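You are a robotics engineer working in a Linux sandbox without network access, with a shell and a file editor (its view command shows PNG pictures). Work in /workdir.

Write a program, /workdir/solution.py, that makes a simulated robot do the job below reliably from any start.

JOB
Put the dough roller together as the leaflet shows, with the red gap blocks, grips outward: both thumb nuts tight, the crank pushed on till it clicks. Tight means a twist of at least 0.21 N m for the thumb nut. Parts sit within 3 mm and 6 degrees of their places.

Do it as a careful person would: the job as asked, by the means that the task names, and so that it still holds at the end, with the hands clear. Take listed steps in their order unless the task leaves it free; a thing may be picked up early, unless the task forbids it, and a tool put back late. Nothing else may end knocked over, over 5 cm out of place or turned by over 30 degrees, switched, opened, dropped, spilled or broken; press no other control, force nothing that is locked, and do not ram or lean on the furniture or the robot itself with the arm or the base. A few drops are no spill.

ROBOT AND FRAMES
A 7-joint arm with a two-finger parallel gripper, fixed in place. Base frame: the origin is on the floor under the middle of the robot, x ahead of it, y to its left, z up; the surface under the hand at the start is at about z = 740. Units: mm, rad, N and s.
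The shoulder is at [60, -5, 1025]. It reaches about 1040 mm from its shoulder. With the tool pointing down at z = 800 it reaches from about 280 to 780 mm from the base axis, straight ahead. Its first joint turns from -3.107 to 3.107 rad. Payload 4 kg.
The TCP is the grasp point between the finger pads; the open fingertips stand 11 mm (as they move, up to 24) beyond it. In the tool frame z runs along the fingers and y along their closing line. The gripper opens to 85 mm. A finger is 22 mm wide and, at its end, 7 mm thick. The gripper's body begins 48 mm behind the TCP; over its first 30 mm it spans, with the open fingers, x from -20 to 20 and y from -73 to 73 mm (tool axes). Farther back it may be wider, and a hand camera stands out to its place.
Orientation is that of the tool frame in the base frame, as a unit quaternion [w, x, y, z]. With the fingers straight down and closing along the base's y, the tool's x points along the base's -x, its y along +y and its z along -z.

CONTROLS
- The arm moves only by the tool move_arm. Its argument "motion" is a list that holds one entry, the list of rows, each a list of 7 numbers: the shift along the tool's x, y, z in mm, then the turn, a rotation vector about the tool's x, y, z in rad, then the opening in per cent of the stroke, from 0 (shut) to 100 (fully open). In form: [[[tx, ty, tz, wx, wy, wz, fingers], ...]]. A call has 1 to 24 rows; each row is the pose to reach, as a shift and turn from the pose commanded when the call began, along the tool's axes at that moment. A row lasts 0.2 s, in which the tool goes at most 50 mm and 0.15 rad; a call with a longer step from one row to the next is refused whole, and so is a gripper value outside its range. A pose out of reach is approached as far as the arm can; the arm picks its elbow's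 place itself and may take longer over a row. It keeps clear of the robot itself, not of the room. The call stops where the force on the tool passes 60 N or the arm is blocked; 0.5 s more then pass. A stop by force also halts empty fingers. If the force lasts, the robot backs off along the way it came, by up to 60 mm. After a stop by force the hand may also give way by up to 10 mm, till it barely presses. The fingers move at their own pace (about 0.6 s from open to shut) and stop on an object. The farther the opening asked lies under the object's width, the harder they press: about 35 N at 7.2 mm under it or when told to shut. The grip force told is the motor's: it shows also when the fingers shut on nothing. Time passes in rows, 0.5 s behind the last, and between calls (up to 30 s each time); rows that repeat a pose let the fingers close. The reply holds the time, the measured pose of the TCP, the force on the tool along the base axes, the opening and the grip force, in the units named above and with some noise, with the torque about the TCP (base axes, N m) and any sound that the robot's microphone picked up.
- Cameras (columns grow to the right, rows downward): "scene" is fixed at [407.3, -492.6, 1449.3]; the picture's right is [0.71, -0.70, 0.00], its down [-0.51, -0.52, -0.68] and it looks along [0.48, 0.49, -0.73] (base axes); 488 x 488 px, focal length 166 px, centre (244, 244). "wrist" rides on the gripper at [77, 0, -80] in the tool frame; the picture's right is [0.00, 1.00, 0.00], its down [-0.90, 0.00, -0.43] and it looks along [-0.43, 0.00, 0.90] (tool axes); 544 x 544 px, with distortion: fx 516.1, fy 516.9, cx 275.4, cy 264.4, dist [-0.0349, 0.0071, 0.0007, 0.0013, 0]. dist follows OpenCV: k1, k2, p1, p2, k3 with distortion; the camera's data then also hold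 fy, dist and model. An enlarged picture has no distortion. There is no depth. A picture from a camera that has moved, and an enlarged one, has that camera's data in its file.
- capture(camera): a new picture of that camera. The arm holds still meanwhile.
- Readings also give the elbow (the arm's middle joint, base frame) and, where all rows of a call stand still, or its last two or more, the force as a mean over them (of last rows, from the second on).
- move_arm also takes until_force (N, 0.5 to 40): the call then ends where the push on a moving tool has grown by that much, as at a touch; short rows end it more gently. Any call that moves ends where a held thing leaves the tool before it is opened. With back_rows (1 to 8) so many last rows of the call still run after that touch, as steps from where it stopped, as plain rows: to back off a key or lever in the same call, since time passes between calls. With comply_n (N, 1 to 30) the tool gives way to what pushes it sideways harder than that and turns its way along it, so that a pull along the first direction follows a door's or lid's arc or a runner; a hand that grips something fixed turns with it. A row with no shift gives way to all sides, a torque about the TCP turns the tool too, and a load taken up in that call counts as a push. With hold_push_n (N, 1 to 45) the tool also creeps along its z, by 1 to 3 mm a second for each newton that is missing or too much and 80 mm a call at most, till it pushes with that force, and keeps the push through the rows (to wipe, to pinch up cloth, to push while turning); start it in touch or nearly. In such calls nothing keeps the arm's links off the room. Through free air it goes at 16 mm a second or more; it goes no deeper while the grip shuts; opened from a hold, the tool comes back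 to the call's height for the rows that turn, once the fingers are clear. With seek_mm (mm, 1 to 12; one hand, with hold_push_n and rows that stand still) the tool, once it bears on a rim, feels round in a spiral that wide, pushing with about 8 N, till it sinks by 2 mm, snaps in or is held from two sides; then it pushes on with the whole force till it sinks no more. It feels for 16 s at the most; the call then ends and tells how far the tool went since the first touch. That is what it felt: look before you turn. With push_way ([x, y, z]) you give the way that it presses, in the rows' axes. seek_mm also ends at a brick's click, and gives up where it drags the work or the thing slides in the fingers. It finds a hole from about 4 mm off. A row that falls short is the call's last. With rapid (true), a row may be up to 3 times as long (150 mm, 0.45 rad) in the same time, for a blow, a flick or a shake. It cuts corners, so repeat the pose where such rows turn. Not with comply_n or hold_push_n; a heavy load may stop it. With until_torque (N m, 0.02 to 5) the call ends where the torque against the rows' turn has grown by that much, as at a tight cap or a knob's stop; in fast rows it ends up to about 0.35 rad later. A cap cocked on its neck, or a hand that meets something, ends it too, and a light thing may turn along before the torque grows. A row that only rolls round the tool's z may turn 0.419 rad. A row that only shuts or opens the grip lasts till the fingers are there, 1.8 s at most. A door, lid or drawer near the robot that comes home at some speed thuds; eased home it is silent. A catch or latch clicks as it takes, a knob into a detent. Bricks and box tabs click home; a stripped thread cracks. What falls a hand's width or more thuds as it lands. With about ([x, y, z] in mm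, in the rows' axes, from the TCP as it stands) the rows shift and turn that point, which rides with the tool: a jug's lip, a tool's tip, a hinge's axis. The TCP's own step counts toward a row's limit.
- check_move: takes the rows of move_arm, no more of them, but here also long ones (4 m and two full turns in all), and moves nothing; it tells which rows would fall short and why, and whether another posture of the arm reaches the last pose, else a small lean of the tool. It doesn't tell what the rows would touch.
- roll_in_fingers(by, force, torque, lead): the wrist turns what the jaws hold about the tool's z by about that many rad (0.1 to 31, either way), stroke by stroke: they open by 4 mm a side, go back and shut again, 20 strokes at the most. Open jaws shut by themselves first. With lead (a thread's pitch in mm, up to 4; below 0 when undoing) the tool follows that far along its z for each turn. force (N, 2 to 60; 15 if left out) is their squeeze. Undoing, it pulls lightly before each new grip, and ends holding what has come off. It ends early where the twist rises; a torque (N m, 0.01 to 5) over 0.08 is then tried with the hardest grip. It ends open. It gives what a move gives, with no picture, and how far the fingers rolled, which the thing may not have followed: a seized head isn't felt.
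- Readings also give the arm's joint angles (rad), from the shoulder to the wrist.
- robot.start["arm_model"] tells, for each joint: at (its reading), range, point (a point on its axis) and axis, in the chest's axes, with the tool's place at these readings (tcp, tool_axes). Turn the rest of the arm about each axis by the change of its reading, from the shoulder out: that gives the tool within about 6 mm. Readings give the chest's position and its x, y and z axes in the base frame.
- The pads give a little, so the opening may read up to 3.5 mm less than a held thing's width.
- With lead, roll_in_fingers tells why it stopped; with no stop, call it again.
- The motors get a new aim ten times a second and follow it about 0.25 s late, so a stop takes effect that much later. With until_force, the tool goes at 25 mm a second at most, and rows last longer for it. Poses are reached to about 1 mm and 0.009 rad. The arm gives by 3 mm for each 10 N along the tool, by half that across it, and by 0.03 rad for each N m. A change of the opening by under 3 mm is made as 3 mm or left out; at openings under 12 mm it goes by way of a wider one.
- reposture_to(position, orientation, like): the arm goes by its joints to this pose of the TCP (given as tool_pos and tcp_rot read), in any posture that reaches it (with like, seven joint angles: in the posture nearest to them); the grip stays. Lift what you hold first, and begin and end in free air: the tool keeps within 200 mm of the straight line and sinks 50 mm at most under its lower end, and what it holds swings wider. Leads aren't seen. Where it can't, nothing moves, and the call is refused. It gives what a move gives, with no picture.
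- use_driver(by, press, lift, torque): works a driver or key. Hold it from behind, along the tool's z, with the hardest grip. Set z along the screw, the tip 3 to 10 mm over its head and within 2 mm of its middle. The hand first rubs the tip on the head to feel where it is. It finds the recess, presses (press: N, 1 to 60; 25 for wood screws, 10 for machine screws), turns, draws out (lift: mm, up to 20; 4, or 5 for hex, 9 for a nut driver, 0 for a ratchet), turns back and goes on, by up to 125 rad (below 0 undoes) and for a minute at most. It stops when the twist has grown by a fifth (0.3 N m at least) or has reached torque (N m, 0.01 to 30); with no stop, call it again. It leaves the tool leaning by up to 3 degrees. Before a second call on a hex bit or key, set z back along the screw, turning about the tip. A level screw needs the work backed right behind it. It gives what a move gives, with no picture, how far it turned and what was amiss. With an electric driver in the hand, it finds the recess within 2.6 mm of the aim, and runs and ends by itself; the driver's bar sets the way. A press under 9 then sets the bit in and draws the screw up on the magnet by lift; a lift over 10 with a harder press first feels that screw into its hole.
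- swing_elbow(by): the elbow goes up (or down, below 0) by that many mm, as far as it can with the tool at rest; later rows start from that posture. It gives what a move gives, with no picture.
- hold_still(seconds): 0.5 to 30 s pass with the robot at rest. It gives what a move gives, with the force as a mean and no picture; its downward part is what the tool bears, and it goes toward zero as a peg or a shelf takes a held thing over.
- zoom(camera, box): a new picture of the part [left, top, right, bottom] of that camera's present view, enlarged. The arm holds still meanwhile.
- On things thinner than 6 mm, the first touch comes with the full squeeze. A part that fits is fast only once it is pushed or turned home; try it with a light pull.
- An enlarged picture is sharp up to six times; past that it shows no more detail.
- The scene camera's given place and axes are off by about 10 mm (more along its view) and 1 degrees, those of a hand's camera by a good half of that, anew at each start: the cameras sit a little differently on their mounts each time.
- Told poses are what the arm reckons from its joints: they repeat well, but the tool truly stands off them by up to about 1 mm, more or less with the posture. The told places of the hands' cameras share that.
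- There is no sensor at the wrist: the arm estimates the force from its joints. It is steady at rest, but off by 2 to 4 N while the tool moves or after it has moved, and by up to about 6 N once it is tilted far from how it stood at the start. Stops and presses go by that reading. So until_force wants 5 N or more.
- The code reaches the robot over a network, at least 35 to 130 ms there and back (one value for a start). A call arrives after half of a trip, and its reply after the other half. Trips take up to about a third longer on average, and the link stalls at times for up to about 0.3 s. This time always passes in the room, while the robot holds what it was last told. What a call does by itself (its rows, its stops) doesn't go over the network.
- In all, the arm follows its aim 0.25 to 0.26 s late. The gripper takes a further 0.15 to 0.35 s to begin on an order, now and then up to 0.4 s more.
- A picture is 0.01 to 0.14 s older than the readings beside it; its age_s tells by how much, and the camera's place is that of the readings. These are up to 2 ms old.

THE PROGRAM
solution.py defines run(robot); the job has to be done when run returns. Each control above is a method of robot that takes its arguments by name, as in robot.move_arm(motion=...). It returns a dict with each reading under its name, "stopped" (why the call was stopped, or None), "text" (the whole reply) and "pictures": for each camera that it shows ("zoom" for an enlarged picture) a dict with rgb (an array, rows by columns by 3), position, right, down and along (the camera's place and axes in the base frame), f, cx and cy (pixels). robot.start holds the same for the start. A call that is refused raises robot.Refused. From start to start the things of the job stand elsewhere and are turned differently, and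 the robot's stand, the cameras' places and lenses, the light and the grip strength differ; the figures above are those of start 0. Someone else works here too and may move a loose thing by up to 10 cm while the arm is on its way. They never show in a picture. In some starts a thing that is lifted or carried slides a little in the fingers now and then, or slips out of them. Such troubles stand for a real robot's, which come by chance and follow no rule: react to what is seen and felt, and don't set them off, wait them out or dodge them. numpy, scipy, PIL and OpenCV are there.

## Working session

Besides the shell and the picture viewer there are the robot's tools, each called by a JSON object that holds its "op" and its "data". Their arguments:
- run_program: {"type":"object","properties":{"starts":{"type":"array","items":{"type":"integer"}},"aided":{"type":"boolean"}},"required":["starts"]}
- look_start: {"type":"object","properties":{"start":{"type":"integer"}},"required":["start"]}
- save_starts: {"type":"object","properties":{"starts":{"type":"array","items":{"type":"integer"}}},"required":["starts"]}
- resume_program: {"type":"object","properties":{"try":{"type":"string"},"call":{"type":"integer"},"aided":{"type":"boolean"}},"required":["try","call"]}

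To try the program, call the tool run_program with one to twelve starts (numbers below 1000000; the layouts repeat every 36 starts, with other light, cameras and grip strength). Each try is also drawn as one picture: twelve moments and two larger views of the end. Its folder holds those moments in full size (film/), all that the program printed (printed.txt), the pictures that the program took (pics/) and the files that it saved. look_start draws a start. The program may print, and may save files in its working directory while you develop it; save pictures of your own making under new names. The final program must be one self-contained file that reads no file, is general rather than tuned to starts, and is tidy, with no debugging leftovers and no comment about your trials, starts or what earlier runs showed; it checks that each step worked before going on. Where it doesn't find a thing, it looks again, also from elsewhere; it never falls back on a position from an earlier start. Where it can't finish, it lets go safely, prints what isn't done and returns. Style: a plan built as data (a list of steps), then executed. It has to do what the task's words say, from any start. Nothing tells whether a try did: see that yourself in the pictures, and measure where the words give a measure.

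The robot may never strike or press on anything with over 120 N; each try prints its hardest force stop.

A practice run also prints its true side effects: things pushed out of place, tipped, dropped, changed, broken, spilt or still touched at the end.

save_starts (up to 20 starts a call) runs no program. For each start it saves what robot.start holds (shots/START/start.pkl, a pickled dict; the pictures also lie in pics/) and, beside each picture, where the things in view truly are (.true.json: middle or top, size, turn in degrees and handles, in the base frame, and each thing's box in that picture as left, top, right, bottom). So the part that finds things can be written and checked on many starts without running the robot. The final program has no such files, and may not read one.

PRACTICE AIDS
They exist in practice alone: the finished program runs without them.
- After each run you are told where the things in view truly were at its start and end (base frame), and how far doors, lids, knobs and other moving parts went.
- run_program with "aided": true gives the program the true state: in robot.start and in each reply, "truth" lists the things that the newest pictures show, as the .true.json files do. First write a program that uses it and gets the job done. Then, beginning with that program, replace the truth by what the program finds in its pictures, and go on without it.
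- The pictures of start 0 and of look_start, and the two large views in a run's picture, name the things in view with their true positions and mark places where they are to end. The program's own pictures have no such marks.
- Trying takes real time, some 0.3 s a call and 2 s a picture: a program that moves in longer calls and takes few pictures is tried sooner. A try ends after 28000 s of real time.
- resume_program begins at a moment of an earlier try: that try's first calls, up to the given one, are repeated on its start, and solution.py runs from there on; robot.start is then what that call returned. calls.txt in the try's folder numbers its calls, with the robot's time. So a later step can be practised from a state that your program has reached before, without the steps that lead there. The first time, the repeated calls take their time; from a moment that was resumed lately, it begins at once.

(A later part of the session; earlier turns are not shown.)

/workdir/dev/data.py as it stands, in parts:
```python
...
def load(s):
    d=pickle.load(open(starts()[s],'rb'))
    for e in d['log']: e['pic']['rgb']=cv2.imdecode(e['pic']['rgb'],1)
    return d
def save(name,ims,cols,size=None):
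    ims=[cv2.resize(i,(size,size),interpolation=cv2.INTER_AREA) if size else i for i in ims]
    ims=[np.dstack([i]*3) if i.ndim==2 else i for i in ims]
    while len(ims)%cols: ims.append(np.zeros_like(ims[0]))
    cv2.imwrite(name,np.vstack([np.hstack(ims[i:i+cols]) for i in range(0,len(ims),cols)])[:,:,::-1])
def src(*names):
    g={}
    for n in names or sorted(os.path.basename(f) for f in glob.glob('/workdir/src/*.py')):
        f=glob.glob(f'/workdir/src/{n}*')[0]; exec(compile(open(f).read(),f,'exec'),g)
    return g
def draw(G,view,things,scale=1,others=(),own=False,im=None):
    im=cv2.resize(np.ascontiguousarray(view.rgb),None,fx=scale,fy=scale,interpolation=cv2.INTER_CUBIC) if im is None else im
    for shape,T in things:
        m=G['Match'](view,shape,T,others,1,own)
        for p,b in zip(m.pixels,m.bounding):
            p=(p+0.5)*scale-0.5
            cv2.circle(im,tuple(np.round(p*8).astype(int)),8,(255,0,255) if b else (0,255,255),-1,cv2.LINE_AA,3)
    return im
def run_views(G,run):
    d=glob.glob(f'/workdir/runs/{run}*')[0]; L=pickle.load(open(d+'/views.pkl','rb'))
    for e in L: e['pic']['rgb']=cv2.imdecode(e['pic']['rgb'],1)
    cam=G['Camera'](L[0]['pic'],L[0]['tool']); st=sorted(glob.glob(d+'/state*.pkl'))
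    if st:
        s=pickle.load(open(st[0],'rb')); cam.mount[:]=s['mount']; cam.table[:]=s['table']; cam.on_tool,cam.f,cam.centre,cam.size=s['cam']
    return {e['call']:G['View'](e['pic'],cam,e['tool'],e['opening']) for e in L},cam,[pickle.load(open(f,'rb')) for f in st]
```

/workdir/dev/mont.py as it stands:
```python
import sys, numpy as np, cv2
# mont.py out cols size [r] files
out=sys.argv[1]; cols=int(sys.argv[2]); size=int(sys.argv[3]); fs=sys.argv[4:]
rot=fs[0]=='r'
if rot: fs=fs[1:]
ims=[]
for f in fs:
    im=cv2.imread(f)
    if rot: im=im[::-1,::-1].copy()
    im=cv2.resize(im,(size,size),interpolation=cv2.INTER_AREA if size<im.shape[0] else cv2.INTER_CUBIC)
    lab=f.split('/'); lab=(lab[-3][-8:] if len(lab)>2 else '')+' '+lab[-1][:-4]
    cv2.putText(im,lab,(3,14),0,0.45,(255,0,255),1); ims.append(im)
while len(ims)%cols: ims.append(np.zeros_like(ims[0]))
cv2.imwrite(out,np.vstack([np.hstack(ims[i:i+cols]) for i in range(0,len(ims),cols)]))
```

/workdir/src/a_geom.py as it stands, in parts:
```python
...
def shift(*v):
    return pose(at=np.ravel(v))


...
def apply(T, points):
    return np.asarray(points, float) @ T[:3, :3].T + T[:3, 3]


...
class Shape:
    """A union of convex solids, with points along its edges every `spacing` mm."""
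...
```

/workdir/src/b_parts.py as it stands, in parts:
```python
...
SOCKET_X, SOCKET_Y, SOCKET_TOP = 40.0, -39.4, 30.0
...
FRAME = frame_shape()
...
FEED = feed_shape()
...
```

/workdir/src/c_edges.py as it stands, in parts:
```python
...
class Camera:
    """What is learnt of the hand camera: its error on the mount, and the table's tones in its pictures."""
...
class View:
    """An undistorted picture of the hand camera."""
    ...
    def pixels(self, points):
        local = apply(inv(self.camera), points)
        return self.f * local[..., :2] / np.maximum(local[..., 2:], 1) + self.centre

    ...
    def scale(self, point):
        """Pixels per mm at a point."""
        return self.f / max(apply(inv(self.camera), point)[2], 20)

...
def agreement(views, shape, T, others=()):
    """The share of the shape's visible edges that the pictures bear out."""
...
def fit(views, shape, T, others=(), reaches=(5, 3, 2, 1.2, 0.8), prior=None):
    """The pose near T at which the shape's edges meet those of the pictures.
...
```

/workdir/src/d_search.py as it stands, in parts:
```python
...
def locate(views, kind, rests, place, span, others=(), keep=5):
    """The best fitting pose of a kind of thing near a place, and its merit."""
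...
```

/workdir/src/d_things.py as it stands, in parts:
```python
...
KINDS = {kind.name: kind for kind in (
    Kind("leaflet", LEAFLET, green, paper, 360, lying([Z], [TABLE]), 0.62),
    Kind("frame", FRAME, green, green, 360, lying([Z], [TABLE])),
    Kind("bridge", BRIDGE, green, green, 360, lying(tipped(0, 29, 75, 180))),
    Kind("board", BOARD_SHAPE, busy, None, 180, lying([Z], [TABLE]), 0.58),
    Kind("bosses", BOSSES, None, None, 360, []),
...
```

```bash
cd /workdir; grep -v stock runs/018_start10/log.txt | sed 's/stopped in row.*as far along as the tool got/UF/' | grep -v "^time_s\|^tool_pos\|^tcp_rot\|^joint\|^elbow\|^chest" | cut -c1-330 | tail -n +14
```

```text
  73   124s c75 inspect red block 0.83 <599.9 250.7 750.4 yaw-24 tilt0>
  76   124s c77 plan red block site 1 width 14 cost 0.00 4.54 4.05 lean 9.99 9.84 roll 135.66 8.51 early 0.00 open 32 32 tries 0
  80   133s c77 before grasp 0.87 [0.2 -0.9 0.1 | 0.9 -0.0 0.0]
  84   139s c77 gripped 0.00 26.30 [0.6 -0.6 1.0]
  86   142s c77 TROUBLE the fingers missed the red block <627.3 236.2 841.2 yaw156 tilt170>
  92   147s c79 inspect red block 0.04 <577.6 257.8 760.3 yaw-10 tilt91>
  98   154s c81 find again red block 0.77 <559.2 294.0 749.4 yaw-22 tilt1>
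 104   160s c83 inspect red block 0.82 <559.8 294.5 751.3 yaw-21 tilt1>
 107   160s c85 plan red block site 1 width 14 cost 0.00 4.39 4.05 lean 10.05 9.84 roll 133.17 8.51 early 0.00 open 32 32 tries 0
 111   169s c85 before grasp 0.84 [0.1 -0.9 0.1 | 0.9 -0.1 -0.0]
 115   177s c85 gripped 14.00 36.60 [0.6 -1.6 0.7]
 116   178s c85 lifted 14.00 [0.6 -0.1 -1.3]
 122   186s c85 in hand 0.87 [0.6 0.1 0.7 | -0.0 -0.5 0.1]
 122   186s c86 frame 0.76 [-0.3 0.6 0.0 | -0.0 -0.0 -0.2]
 125   191s c86 fed in 0.61 [-1.3 -1.6 3.7] UF
 134   202s c86 frame 0.66 [-0.3 -0.1 -0.0 | 0.0 -0.0 0.2]
 134   202s c86 check red block 0.72 [0.2 0.5 0.5 | 0.5 1.1 0.6]
 134   202s c86 STEP red gap block into the slot, other side
 140   208s c88 inspect red block 0.86 <657.6 256.1 750.8 yaw-90 tilt0>
 143   208s c90 plan red block site 1 width 14 cost 0.00 3.11 5.72 lean 9.48 10.14 roll -106.94 4.72 early 0.00 open 32 32 tries 0
 148   220s c90 before grasp 0.45 [-0.2 -0.0 -0.1 | 0.0 -0.1 0.1]
 152   226s c90 gripped 14.00 36.20 [0.5 -0.4 1.6]
 153   228s c90 lifted 14.00 [0.5 0.2 -0.3]
 158   234s c90 in hand 0.44 [-1.3 -0.1 -1.3 | -0.5 1.1 0.1]
 158   234s c90 frame 0.64 [-1.2 -0.4 0.1 | 0.0 0.0 0.1]
 161   237s c90 fed in 56.93 [0.5 -0.9 1.2] UF
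 163   238s c90 in hand 0.47 [-0.1 0.0 -0.2 | 0.1 -0.6 -0.0]
 165   240s c90 fed in 56.88 [-0.2 -0.1 -0.1] UF
 167   241s c90 in hand 0.45 [-0.2 -0.0 -0.2 | -0.2 -0.1 0.0]
 169   246s c90 fed in 0.62 [0.0 -0.4 5.7] None
 178   256s c90 frame 0.64 [1.3 -0.3 -0.3 | -0.0 -0.0 -0.0]
 178   256s c90 check red block 0.68 [-0.2 0.2 0.7 | -0.4 0.2 -0.5]
 178   256s c90 STEP wooden roller into the slots
 184   264s c91 inspect wooden roller 0.69 <637.1 -277.7 768.2 yaw86 tilt0>
 187   264s c93 plan wooden roller site 1 width 36 cost 0 3.01 2.00 lean 9.99 0.20 roll -70.00 6.16 early 0.00 open 54 54 tries 0
 191   269s c93 before grasp 0.66 [0.5 -0.3 -0.1 | 0.2 -0.0 -0.0]
 195   277s c93 gripped 35.60 36.70 [-0.5 0.9 0.5]
 196   278s c93 lifted 35.60 [0.2 -0.6 -2.8]
 201   284s c93 in hand 0.89 [-1.0 -0.3 0.3 | 0.0 -0.3 -0.3]
 201   284s c94 frame 0.65 [-0.1 0.9 0.1 | -0.0 -0.0 0.1]
 204   288s c94 fed in 0.77 [-0.3 -1.5 6.1] None
 213   298s c94 frame 0.68 [0.1 -0.7 0.1 | -0.0 -0.0 -0.1]
 213   298s c94 check wooden roller 0.74 [-0.3 0.6 0.0 | -0.0 -0.2 0.0]
 213   298s c94 STEP bridge onto the studs
 219   305s c95 inspect bridge 0.74 <506.8 334.3 766.0 yaw-90 tilt0>
 222   305s c97 plan bridge site 1 width 13.80 cost 0 2.00 2.82 lean 0.17 0.20 roll 53.26 6.07 early 0.00 open 31.80 31.80 tries 0
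 226   312s c97 before grasp 0.78 [-0.3 -0.3 0.1 | 0.1 -0.0 0.0]
 230   319s c97 gripped 14.00 37.20 [-0.9 0.4 0.4]
 231   320s c97 lifted 14.00 [0.3 -0.8 -2.1]
 236   326s c97 in hand 0.82 [0.9 -0.1 -0.6 | -0.0 0.1 -0.2]
 236   326s c97 frame 0.66 [-1.2 0.3 -0.1 | -0.0 -0.0 0.1]
 239   330s c97 fed in -0.07 [1.0 0.0 5.5] None
 248   340s c98 frame 0.68 [1.4 -0.6 -0.0 | -0.0 -0.0 -0.1]
 248   340s c98 check bridge 0.70 [0.9 -0.2 0.3 | -0.8 0.0 -0.1]
 248   340s c98 STEP thumb nut tight on its stud, crank side
 254   346s c99 inspect thumb nut 0.75 <710.2 182.8 740.5 yaw72 tilt0>
 257   346s c100 plan thumb nut site 1 width 29.50 cost 0 2.01 2.18 lean 1.44 0.23 roll 16.73 -35.42 early 0.00 open 47.50 47.50 tries 0
 261   353s c100 before grasp 0.68 [-0.4 0.3 0.1 | -0.1 -0.2 -0.0]
 265   360s c100 gripped 29.50 36.60 [0.7 -1.2 2.4]
 266   360s c100 lifted 29.50 [-0.1 -0.9 0.3]
 271   366s c101 in hand 0.73 [0.4 -0.2 0.1 | -0.4 -0.9 -0.0]
 271   366s c101 frame 0.69 [0.8 1.3 0.0 | -0.0 0.0 0.0]
 273   368s c101 fed in 7.61 [-0.8 -0.9 0.6] UF
 274   431s c101 rolled 4.60 time_s: 430.7
wrist_force: [1.3, -0.4, 0.8]
mean force: [1.31, -0.36, 0.83]
moment: [0.13, 0.17, -0.19]
gripper_width: 44.5
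finger_force: 0.0
fingers rolled: 15.533
strokes: 6
 275   490s c101 rolled 2.50 time_s: 490.2
wrist_force: [1.4, -1.4, 0.0]
mean force: [1.29, -1.44, -0.01]
moment: [0.22, 0.1, -0.12]
gripper_width: 44.5
finger_force: 0.1
fingers rolled: 12.566
strokes: 5
 276   553s c101 rolled 1.21 time_s: 553.1
wrist_force: [2.0, -1.6, 0.9]
mean force: [2.0, -1.52, 0.93]
moment: [0.24, 0.18, -0.09]
gripper_width: 44.5
finger_force: 0.0
fingers rolled: 9.652
strokes: 6
stopped: the twist at the wrist rose to the torque asked for
 285   562s c101 frame 0.68 [-0.6 -0.7 0.4 | -0.0 -0.0 0.1]
 285   562s c101 check thumb nut 0.83 [0.6 0.1 0.2 | 0.1 -1.8 0.0]
 285   562s c101 STEP thumb nut tight on its stud, other side
 291   568s c102 inspect thumb nut 0.76 <761.4 191.7 739.6 yaw71 tilt0>
 294   568s c103 plan thumb nut site 1 width 29.50 cost 0 5.18 2.04 lean 1.39 0.26 roll -44.48 -52.88 early 0.00 open 47.50 47.50 tries 0
 298   572s c103 before grasp 0.73 [0.2 0.4 -0.0 | -0.2 0.1 -0.0]
 302   580s c103 gripped 29.50 36.70 [-0.7 -0.7 0.1]
 303   581s c103 lifted 29.50 [0.5 -0.1 -1.7]
 308   585s c103 in hand 0.73 [-0.6 -0.2 -0.6 | -0.5 -0.3 -0.0]
 308   585s c103 frame 0.63 [-0.2 0.7 -0.1 | 0.0 -0.0 -0.2]
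 310   588s c103 fed in 7.19 [-0.6 0.1 1.3] UF
 311   650s c103 rolled 3.70 time_s: 650.2
wrist_force: [0.1, 0.3, 2.1]
mean force: [-0.01, 0.2, 2.07]
moment: [0.12, 0.03, -0.14]
gripper_width: 44.5
finger_force: 0.0
fingers rolled: 14.661
strokes: 6
 312   722s c103 rolled 1.29 time_s: 722.5
wrist_force: [-1.1, -0.5, 0.5]
mean force: [-1.1, -0.52, 0.55]
moment: [0.17, -0.29, -0.02]
gripper_width: 44.5
finger_force: 0.1
fingers rolled: 15.708
strokes: 6
 313   773s c103 rolled 0.20 time_s: 773.1
wrist_force: [1.3, -0.6, -1.1]
mean force: [1.35, -0.27, -1.15]
moment: [0.18, 0.18, -0.17]
gripper_width: 44.5
finger_force: 0.0
fingers rolled: 6.964
strokes: 5
stopped: the twist at the wrist rose to the torque asked for
 322   784s c104 frame 0.66 [-0.1 -2.0 0.1 | 0.0 0.0 0.2]
 322   784s c104 check thumb nut 0.76 [-0.2 0.2 -0.2 | 1.4 0.2 0.0]
 322   784s c104 STEP feed table into its sockets
 328   791s c106 inspect feed table 0.55 <555.2 -220.2 749.8 yaw-99 tilt1>
 399   791s c137 plan feed table site 1 width 4.60 cost 0.00 4.12 5.13 lean 29.11 30.22 roll 14.18 -106.00 early 0.00 open 22.60 22.60 tries 34
 403   834s c137 before grasp 0.84 [-0.1 0.2 0.0 | -0.5 -0.2 -0.1]
 407   840s c137 gripped 5.20 34.80 [-1.2 -2.4 1.0]
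 408   842s c137 lifted 4.90 [-0.9 -2.4 0.3]
 414   854s c138 in hand 0.56 [0.2 -0.1 0.1 | -1.0 -0.9 -0.3]
 414   854s c138 frame 0.21 [0.7 1.5 0.0 | -0.0 0.0 0.1]
 417   858s c138 fed in 1.70 [2.6 -2.2 6.0] None
 426   870s c138 frame 0.73 [0.5 1.1 0.1 | -0.0 -0.0 0.1]
 426   870s c138 check feed table 0.80 [0.8 3.8 1.8 | -0.4 -0.6 0.0]
 426   870s c139 STEP crank pushed on till it clicks
 432   877s c140 inspect crank 0.68 <615.7 338.4 761.3 yaw91 tilt2>
 435   877s c143 plan crank site 1 width 21.40 cost 0 5.42 3.17 lean 1.92 0.24 roll -124.55 12.67 early 0.00 open 39.40 39.40 tries 0
 439   884s c143 before grasp 0.71 [1.1 -0.0 0.1 | 0.0 0.1 -0.4]
 443   891s c143 gripped 21.60 36.40 [1.5 0.0 2.2]
 444   892s c143 lifted 21.60 [0.0 -0.2 -0.4]
 449   899s c143 in hand 0.76 [-0.3 -0.1 -0.5 | -0.4 0.0 0.4]
 449   899s c143 frame 0.10 [-0.1 1.2 -0.0 | -0.0 -0.0 -0.4]
 451   902s c143 fed in -0.96 [-4.8 -0.8 0.9] None
 451   902s c143 pushed time_s: 901.5
wrist_force: [-4.8, -0.8, 0.9]
moment: [0.25, -0.22, -0.24]
gripper_width: 22.0
finger_force: 37.1
heard: snap
 460   912s c143 frame 0.76 [-0.6 0.5 -0.0 | 0.0 0.0 0.0]
 460   912s c143 check crank 0.69 [-0.6 0.3 0.9 | -1.5 0.4 1.2]
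```

View /workdir/runs/018_start10/film.png

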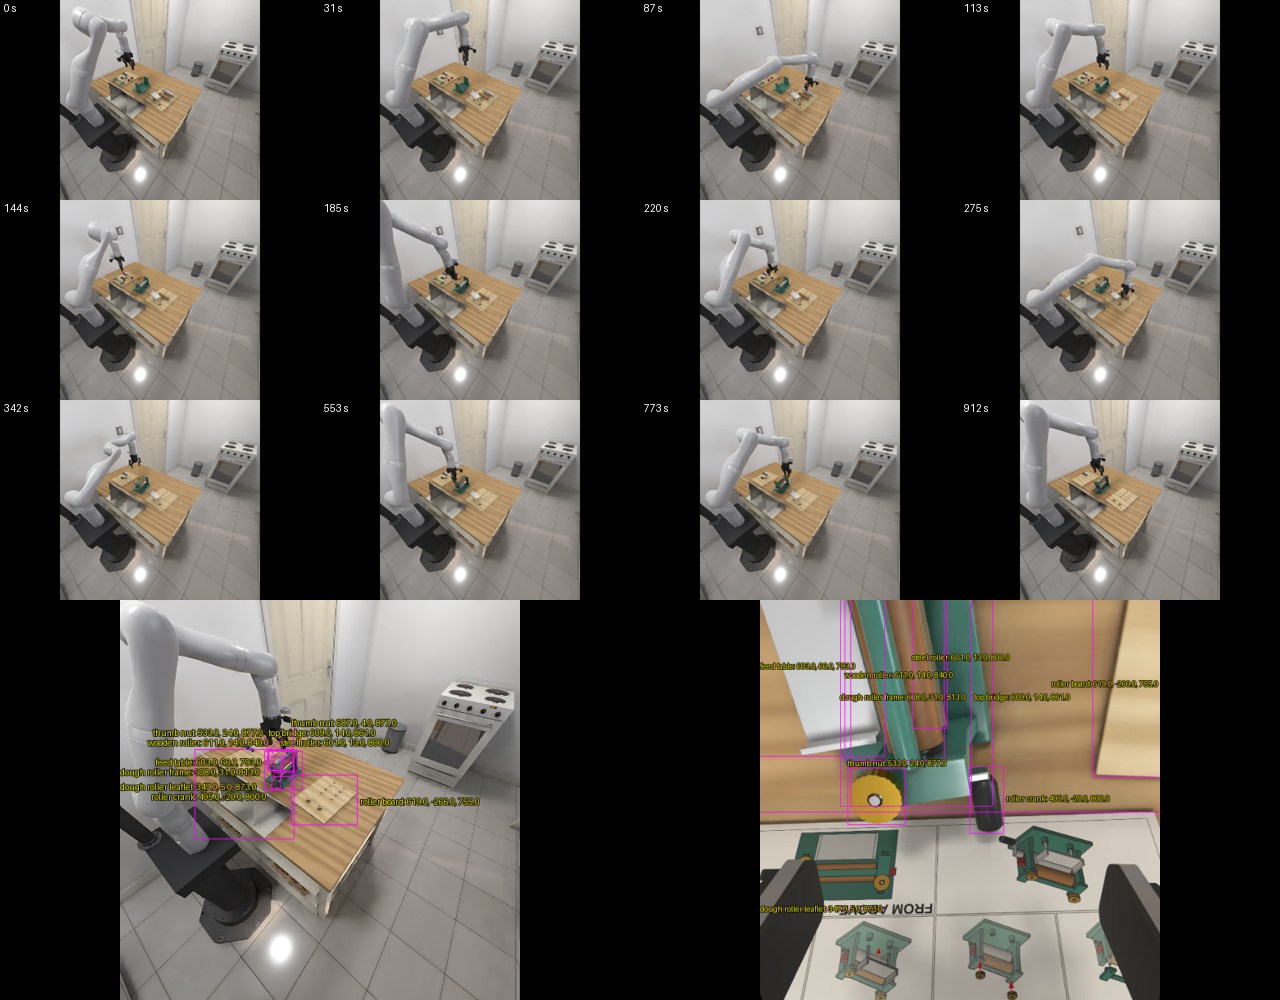

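```bash
cd /workdir; cat > dev/log.sh <<'E'
#!/bin/bash
# log.sh run [from-line-pattern]
d=$(ls -d /workdir/runs/$1* | head -1)
grep -v " stock " $d/log.txt | sed 's/stopped in row.*as far along as the tool got/UF/' | grep -v "^time_s\|^tool_pos\|^tcp_rot\|^joint\|^elbow\|^chest\|^wrist_force\|^mean force\|^moment\|^gripper_w\|^finger_f\|^strokes" | cut -c1-${W:-200}
E
chmod +x dev/log.sh; dev/log.sh 018_start3 | tail -n +10; echo; dev/log.sh 018_start13 | tail -n 32; echo; dev/log.sh 018_start11 | grep -v "before grasp\|lifted\|inspect\| frame " | tail -n 62
```

```text
  58   103s c43 fed in 0.26 [-1.2 0.1 2.1] None
  67   112s c43 frame 0.64 [-0.1 0.5 0.1 | 0.0 -0.0 -0.0]
  67   112s c43 check steel roller 0.78 [0.1 -0.3 0.2 | -0.0 0.5 -0.0]
  67   112s c43 STEP red gap block into the slot, crank side
  73   118s c45 inspect red block 0.79 <665.4 237.2 750.5 yaw128 tilt0>
  76   118s c47 plan red block site 1 width 14 cost 0.00 2.40 4.06 lean 9.84 10.00 roll -79.95 -11.69 early 0.00 open 32 32 tries 0
  80   127s c47 before grasp 0.89 [-0.4 0.1 0.0 | 0.0 -0.3 -0.1]
  84   133s c47 gripped 14.00 35.30 [-2.0 -0.7 1.5]
  85   134s c47 lifted 14.00 [0.5 -0.4 -2.6]
  88   137s c47 TROUBLE stopped in row 9: the held thing left the tool <543.7 102.6 946.1 yaw-13 tilt170>
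  97   146s c49 find again red block 0.70 <511.6 152.4 749.7 yaw-32 tilt88>
 103   152s c51 inspect red block 0.80 <511.6 151.9 751.6 yaw-32 tilt90>
 103   152s c52 TROUBLE no way was found to carry the red block <536.9 120.3 911.2 yaw-42 tilt180>
 109   159s c55 inspect red block 0.82 <511.4 151.9 751.1 yaw-32 tilt90>
 109   159s c57 TROUBLE no way was found to carry the red block <524.7 173.7 912.7 yaw47 tilt180>
 115   167s c58 inspect red block 0.83 <511.4 152.0 750.1 yaw-32 tilt90>
 115   167s c60 TROUBLE no way was found to carry the red block <537.5 119.7 912.0 yaw-43 tilt180>

 178   271s c172 lifted 35.60 [0.5 -0.4 -1.4]
 184   279s c172 in hand 0.71 [-0.9 -0.2 -0.7 | -0.1 0.1 0.3]
 184   279s c172 frame 0.69 [-1.1 0.3 0.4 | -0.0 -0.0 -0.2]
 187   283s c172 fed in 0.81 [-5.3 -1.7 2.2] UF
 196   292s c172 frame 0.61 [0.8 -0.2 -0.3 | -0.0 -0.0 0.0]
 196   292s c172 check wooden roller 0.66 [-0.3 -0.4 1.0 | 0.0 0.5 -0.2]
 196   292s c172 STEP bridge onto the studs
 202   300s c174 inspect bridge 0.70 <749.9 -148.3 760.7 yaw93 tilt4>
 205   300s c175 plan bridge site 1 width 13.80 cost 0 2.68 3.46 lean 3.96 0.06 roll -73.43 -83.78 early 0.00 open 31.80 31.80 tries 0
 209   305s c175 before grasp 0.69 [-0.3 0.7 0.2 | 0.1 -0.1 -0.0]
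 213   311s c175 gripped 13.60 38.60 [-1.4 -0.2 1.5]
 214   312s c175 lifted 13.60 [-0.8 0.0 -2.9]
 219   318s c176 in hand 0.65 [1.3 0.1 -0.0 | -0.1 -1.6 0.5]
 219   318s c176 frame 0.65 [-0.5 -0.2 0.1 | -0.0 0.0 -0.1]
 222   322s c176 fed in 9.53 [-2.2 -0.3 0.9] UF
 224   323s c176 in hand 0.61 [0.3 -0.2 0.2 | -0.5 -0.5 0.1]
 226   325s c176 fed in 15.91 [-2.7 1.4 -1.2] UF
 228   326s c176 in hand 0.63 [0.1 -0.0 0.0 | -0.2 0.1 0.3]
 230   329s c176 fed in 7.69 [1.0 0.8 2.3] UF
 232   330s c176 in hand 0.68 [-0.2 -0.1 0.0 | -0.2 -0.5 -0.0]
 234   333s c176 fed in 7.49 [0.3 -0.6 2.1] UF
 236   334s c176 in hand 0.68 [-0.1 0.1 -0.0 | -0.1 -0.7 0.1]
 238   337s c176 fed in 21.43 [-1.3 -1.1 -2.5] UF
 240   337s c176 in hand 0.82 [-0.2 0.2 0.3 | 0.4 -2.6 -0.7]
 242   340s c176 fed in 21.66 [-0.4 -0.2 2.3] UF
 244   340s c176 in hand 0.80 [0.1 -0.0 -0.2 | -0.2 0.6 0.1]
 246   343s c176 fed in 22.10 [-1.7 0.7 1.5] UF
 248   343s c176 in hand 0.74 [0.2 0.1 -0.2 | -0.0 0.5 0.1]
 248   343s c176 TROUBLE the bridge doesn't go home <573.4 195.6 916.1 yaw-64 tilt175>
 258   359s c187 find again bridge 0.31 <689.5 209.0 766.7 yaw117 tilt30>
 276   384s c195 find again bridge 0.14 <591.2 171.1 785.6 yaw-81 tilt78>
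 294   404s c205 find again bridge 0.10 <612.0 218.9 772.2 yaw-61 tilt83>

 154   231s c76 gripped 35.70 41.30 [0.3 0.1 0.2]
 160   238s c76 in hand 0.81 [1.3 -0.2 1.2 | 0.0 -1.0 -0.1]
 163   242s c76 fed in 1.44 [-0.8 0.4 3.9] None
 172   252s c76 check wooden roller 0.80 [-0.2 0.1 0.0 | -0.0 -0.1 -0.1]
 172   252s c76 STEP bridge onto the studs
 181   259s c79 plan bridge site 1 width 13.80 cost 0 2.16 2.69 lean 4.03 0.14 roll 77.44 -5.32 early 0.00 open 31.80 31.80 tries 0
 189   273s c80 gripped 14.10 42.00 [0.0 0.2 0.2]
 195   281s c80 in hand 0.65 [-0.1 -0.0 -0.0 | 0.3 -0.3 -0.5]
 198   285s c80 fed in 8.17 [-0.5 0.8 -1.6] UF
 200   286s c80 in hand 0.74 [0.3 0.1 0.0 | 0.4 -0.1 0.0]
 202   289s c80 fed in -0.16 [-2.2 -1.2 2.9] None
 211   299s c80 check bridge 0.75 [1.0 -0.3 -0.5 | -0.6 -0.2 -0.3]
 211   299s c80 STEP thumb nut tight on its stud, crank side
 220   305s c83 plan thumb nut site 1 width 29.50 cost 0 2.00 2.00 lean 0.52 0.15 roll -55.55 -48.46 early 0.00 open 47.50 47.50 tries 0
 228   318s c83 gripped 30.00 41.70 [-1.2 -0.1 0.9]
 234   324s c83 in hand 0.80 [0.1 -0.1 0.3 | -0.3 0.1 0.0]
 236   327s c83 fed in 8.50 [-1.7 -2.2 1.7] UF
 237   390s c83 rolled 6.31 time_s: 390.0
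fingers rolled: 15.359
 238   452s c83 rolled 3.60 time_s: 451.7
fingers rolled: 12.566
 239   516s c83 rolled 1.90 time_s: 516.2
fingers rolled: 10.105
stopped: the twist at the wrist rose to the torque asked for
 248   525s c83 check thumb nut 0.79 [0.1 0.5 0.8 | 0.7 -1.4 -0.0]
 248   525s c84 STEP thumb nut tight on its stud, other side
 257   532s c85 plan thumb nut site 1 width 29.50 cost 0 2.00 2.00 lean 0.29 0.14 roll 57.42 -43.02 early 0.00 open 47.50 47.50 tries 0
 265   546s c86 gripped 29.60 41.70 [-0.8 -0.5 -0.1]
 272   554s c86 in hand 0.78 [-0.4 -0.2 -0.2 | -0.3 0.6 0.0]
 274   557s c86 fed in 8.46 [0.4 -0.2 1.3] UF
 275   620s c86 rolled 6.05 time_s: 619.7
fingers rolled: 14.835
 276   692s c86 rolled 2.85 time_s: 692.3
fingers rolled: 15.708
 277   744s c86 rolled 2.35 time_s: 743.7
fingers rolled: 6.964
stopped: the twist at the wrist rose to the torque asked for
 286   754s c86 check thumb nut 0.74 [0.1 0.1 0.6 | 0.3 -0.1 -0.0]
 286   754s c86 STEP feed table into its sockets
 371   760s c123 plan feed table site 1 width 4.60 cost 0.00 4.45 5.70 lean 31.29 30.09 roll 43.86 -119.86 early 0.00 open 22.60 22.60 tries 38
 379   818s c123 gripped 0.00 30.20 [-0.4 0.2 -0.4]
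 381   821s c123 TROUBLE the fingers missed the feed table <404.9 -399.2 885.7 yaw-15 tilt148>
 393   833s c130 find again feed table 0.72 <476.0 -352.2 753.9 yaw-89 tilt77>
 408   843s c138 plan feed table site 1 width 4.60 cost 1.03 5.49 6.02 lean 37.07 40.09 roll 71.81 61.88 early 0.00 open 22.60 22.60 tries 3
 416   866s c139 gripped 4.90 39.50 [0.3 -0.8 0.8]
 424   879s c139 in hand 0.82 [-0.3 0.2 0.0 | 0.1 -0.3 0.0]
 427   883s c139 fed in 19.32 [-1.6 -1.1 1.0] UF
 429   884s c140 in hand 0.84 [-0.5 0.1 -0.3 | 0.2 -0.0 0.0]
 431   886s c140 fed in 20.01 [-1.7 -1.1 -0.2] UF
 433   887s c140 in hand 0.81 [-0.3 0.1 -0.1 | 0.0 -0.2 0.0]
 435   889s c140 fed in 19.89 [-0.5 -0.8 0.1] UF
 437   890s c140 in hand 0.83 [0.2 0.1 0.3 | -0.2 0.0 0.0]
 439   893s c140 fed in 1.96 [-0.1 -3.4 1.1] UF
 448   904s c140 check feed table 0.76 [0.2 3.8 2.0 | 1.6 -0.1 -0.0]
 448   904s c140 STEP crank pushed on till it clicks
 457   910s c144 plan crank site 1 width 21.40 cost 0 3.44 2.71 lean 0.86 0.09 roll -116.45 -2.04 early 0.00 open 39.40 39.40 tries 0
 466   929s c144 gripped 22.00 41.60 [0.8 -0.9 0.7]
 472   935s c145 in hand 0.68 [2.3 -0.3 0.7 | 0.5 0.5 -0.3]
 474   938s c145 fed in -0.84 [-4.2 -4.0 1.5] None
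 474   938s c145 pushed time_s: 938.3
heard: snap
 484   950s c145 check crank 0.11 [-0.8 0.1 -0.5 | 0.9 -0.5 0.2]
```

```bash
cd /workdir; ls runs/018_start10/ov04* runs/018_start10/ov03*; python dev/mont.py /tmp/m.png 3 500 runs/018_start10/ov032[5-9].jpg runs/018_start10/ov04[0-2]*.jpg; ls runs/*/ | grep -i leaf | head; ls pics start0/pics | head -30
```

```text
runs/018_start10/ov0308.jpg
runs/018_start10/ov0319.jpg
runs/018_start10/ov0322.jpg
runs/018_start10/ov0325.jpg
runs/018_start10/ov0328.jpg
runs/018_start10/ov0403.jpg
runs/018_start10/ov0414.jpg
runs/018_start10/ov0423.jpg
runs/018_start10/ov0426.jpg
runs/018_start10/ov0429.jpg
runs/018_start10/ov0432.jpg
runs/018_start10/ov0439.jpg
runs/018_start10/ov0449.jpg
runs/018_start10/ov0457.jpg
runs/018_start10/ov0460.jpg
pics:

start0/pics:
000_scene.json
000_scene.png
000_wrist.json
000_wrist.png
```

View /tmp/m.png

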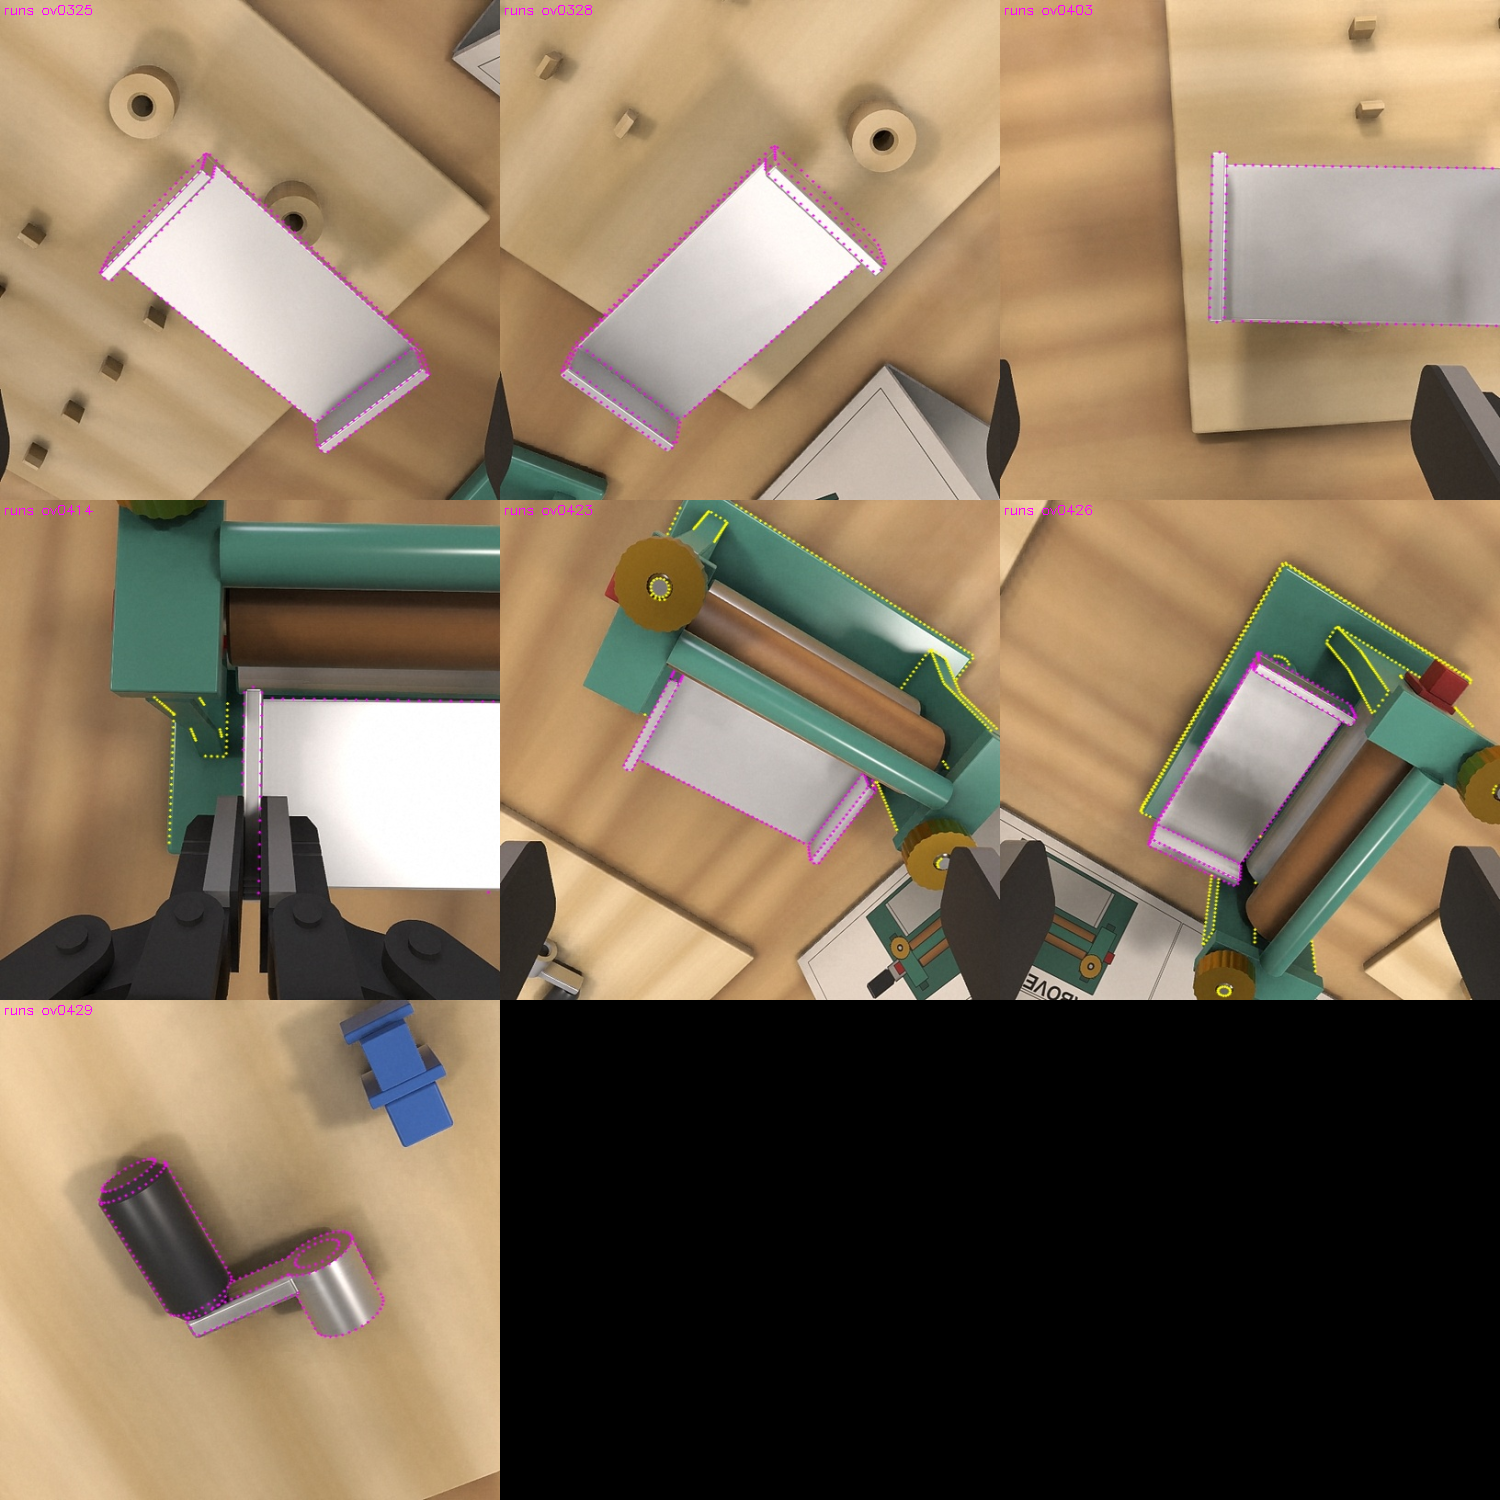

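```bash
cd /workdir; cat > dev/t11.py <<'E'
import sys; sys.path.insert(0,'dev')
from data import *
G=src('a_','b_','c_','d_s','d_t'); globals().update(G)
mounts=pickle.load(open('dev/mounts.pkl','rb'))
ims=[]
for s in (0,1,7,8,9,21,24,26,32):
    d=load(s); L=[e for e in d['log'] if 'feed' in e['tag']]
    cam=Camera(L[0]['pic'],L[0]['tool']); m=mounts[s]; cam.mount[:]=m if isinstance(m,np.ndarray) else m[0]
    vs=[View(e['pic'],cam,e['tool'],e['opening']) for e in L]
    k=KINDS['feed table']
    sc,T=locate(vs,k,k.rests,np.array(L[0]['point']),25)
    plate=Shape(3,*[x for x in FEED.solids if not x.rods]); legs=Shape(2,*[x for x in FEED.solids if x.rods])
    P=fit(vs,plate,T,[(legs,T)],(3,2,1.2,.8,.6))
    res=[(round(agreement(vs,legs,P@shift(0,dy,0),[(plate,P)]),2)) for dy in range(-6,7)]
    print(s,round(sc,2),'up',np.round(P[2,:3],2),res)
    ims+=[draw(G,v,[(FEED,P)]) for v in vs]
save('/tmp/m.png',ims[:12],4,400)
E
python dev/t11.py
```

```text
0 0.64 up [-0.06  0.93  0.36] [np.float64(0.21), np.float64(0.2), np.float64(0.19), np.float64(0.26), np.float64(0.5), np.float64(0.64), np.float64(0.4), np.float64(0.19), np.float64(0.18), np.float64(0.24), np.float64(0.24), np.float64(0.19), np.float64(0.16)]
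1 0.67 up [0.   0.93 0.38] [np.float64(0.36), np.float64(0.29), np.float64(0.29), np.float64(0.31), np.float64(0.36), np.float64(0.45), np.float64(0.52), np.float64(0.39), np.float64(0.25), np.float64(0.26), np.float64(0.32), np.float64(0.32), np.float64(0.35)]
7 0.62 up [-0.    1.    0.08] [np.float64(0.22), np.float64(0.25), np.float64(0.26), np.float64(0.29), np.float64(0.36), np.float64(0.45), np.float64(0.52), np.float64(0.49), np.float64(0.4), np.float64(0.31), np.float64(0.27), np.float64(0.28), np.float64(0.29)]
8 0.74 up [-0.09  0.94 -0.34] [np.float64(0.21), np.float64(0.22), np.float64(0.29), np.float64(0.34), np.float64(0.37), np.float64(0.47), np.float64(0.62), np.float64(0.62), np.float64(0.48), np.float64(0.34), np.float64(0.27), np.float64(0.21), np.float64(0.17)]
9 0.72 up [-0.    0.98  0.22] [np.float64(0.27), np.float64(0.34), np.float64(0.36), np.float64(0.32), np.float64(0.37), np.float64(0.53), np.float64(0.67), np.float64(0.63), np.float64(0.44), np.float64(0.36), np.float64(0.33), np.float64(0.25), np.float64(0.23)]
21 0.69 up [-0.    0.93  0.37] [np.float64(0.3), np.float64(0.33), np.float64(0.35), np.float64(0.41), np.float64(0.51), np.float64(0.55), np.float64(0.49), np.float64(0.4), np.float64(0.29), np.float64(0.21), np.float64(0.16), np.float64(0.16), np.float64(0.16)]
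24 0.45 up [-0.06  0.7   0.72] [np.float64(0.23), np.float64(0.19), np.float64(0.31), np.float64(0.39), np.float64(0.4), np.float64(0.33), np.float64(0.17), np.float64(0.08), np.float64(0.06), np.float64(0.1), np.float64(0.1), np.float64(0.11), np.float64(0.12)]
26 0.45 up [-0.12  0.69  0.71] [np.float64(0.17), np.float64(0.2), np.float64(0.2), np.float64(0.21), np.float64(0.25), np.float64(0.45), np.float64(0.44), np.float64(0.17), np.float64(0.11), np.float64(0.08), np.float64(0.06), np.float64(0.06), np.float64(0.07)]
32 0.67 up [0.   0.97 0.23] [np.float64(0.38), np.float64(0.43), np.float64(0.43), np.float64(0.43), np.float64(0.41), np.float64(0.44), np.float64(0.52), np.float64(0.56), np.float64(0.59), np.float64(0.56), np.float64(0.45), np.float64(0.33), np.float64(0.27)]
```

View /tmp/m.png

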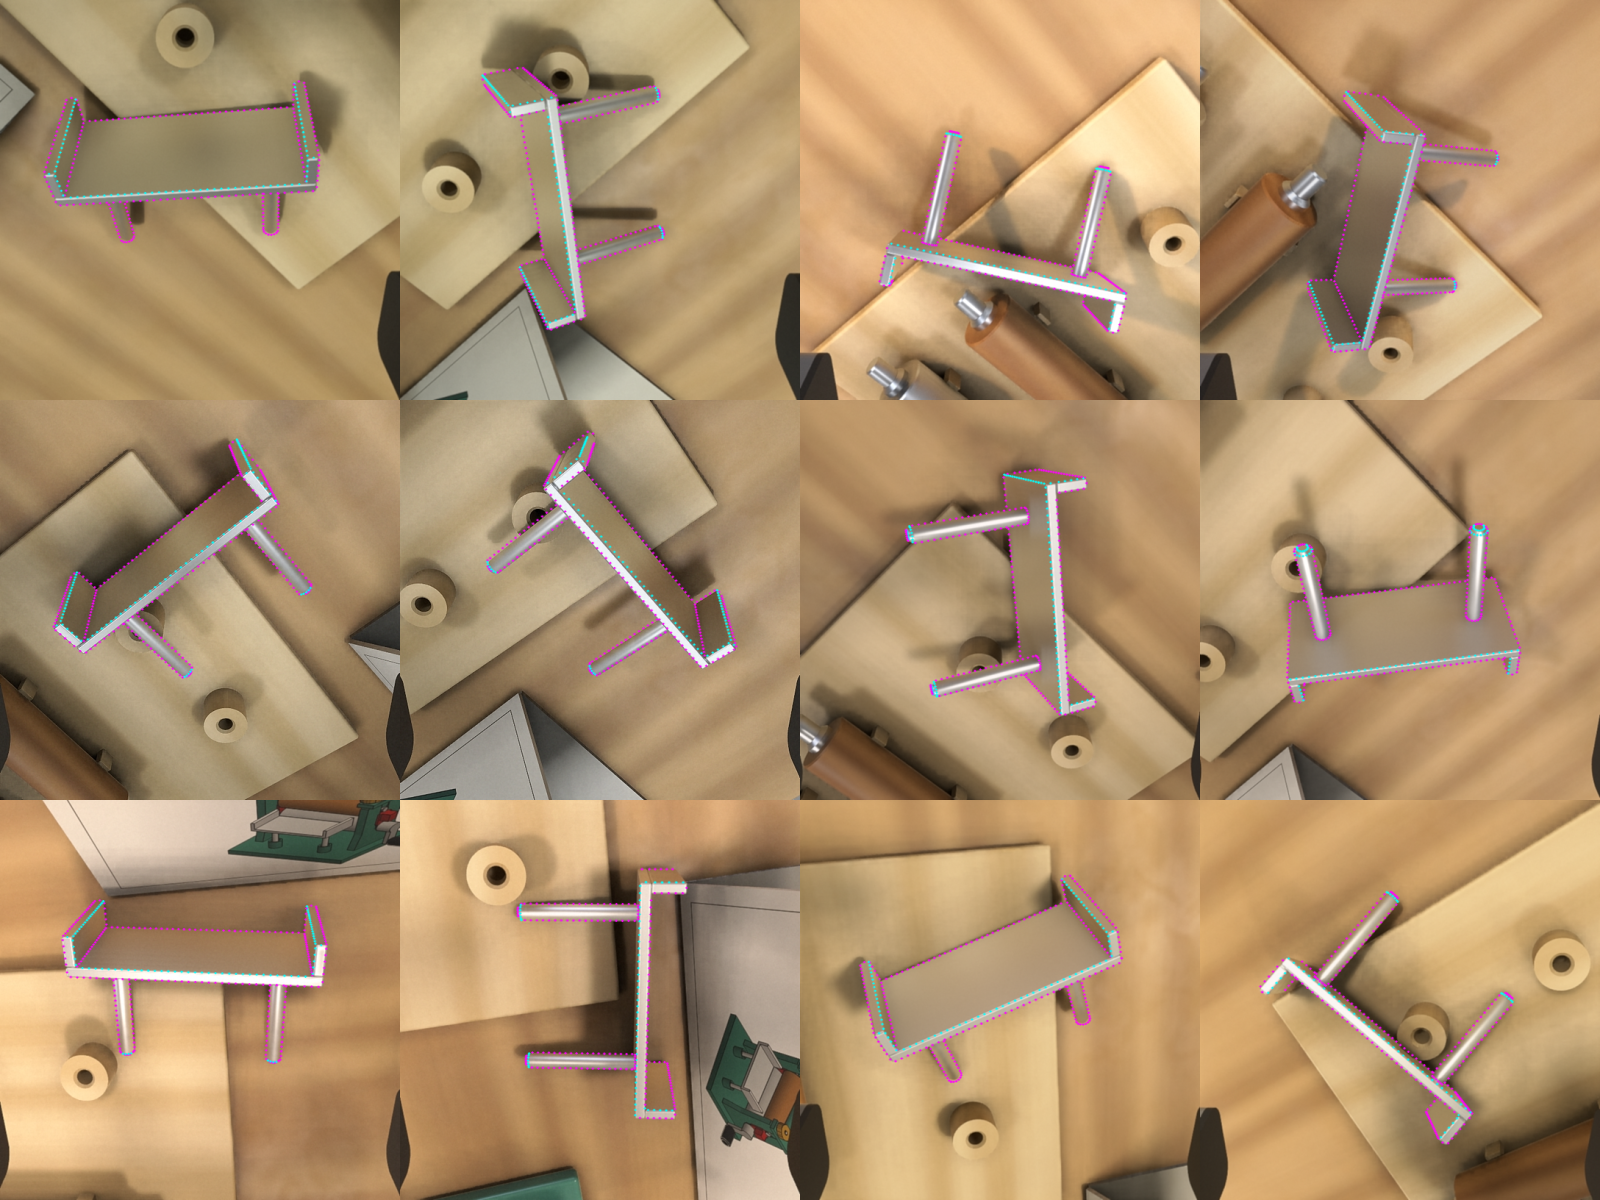

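```bash
cd /workdir; cat > dev/t12.py <<'E'
import sys; sys.path.insert(0,'dev')
from data import *
G=src('a_','b_','c_','d_s','d_t'); globals().update(G)
ims=[]
for run in ('018_start10','018_start11','018_start13'):
    V,cam,st=run_views(G,run)
    T=[t for t in st[0]['things'] if t[0]=='frame'][0][1]
    vs=[v for c,v in sorted(V.items())][6:10]
    for v in vs:
        p=v.pixels(apply(T,(0,SOCKET_Y,20))); s=v.scale(T[:3,3])
        im=draw(G,v,[(FRAME,T)],4); x,y=(p*4).astype(int); r=int(62*s*4)
        im=cv2.copyMakeBorder(im,r,r,r,r,cv2.BORDER_CONSTANT)[y:y+2*r,x:x+2*r]
        ims.append(im)
save('/tmp/m.png',ims[:8],4,450)
E
python dev/t12.py
```

```text
(no output)
```

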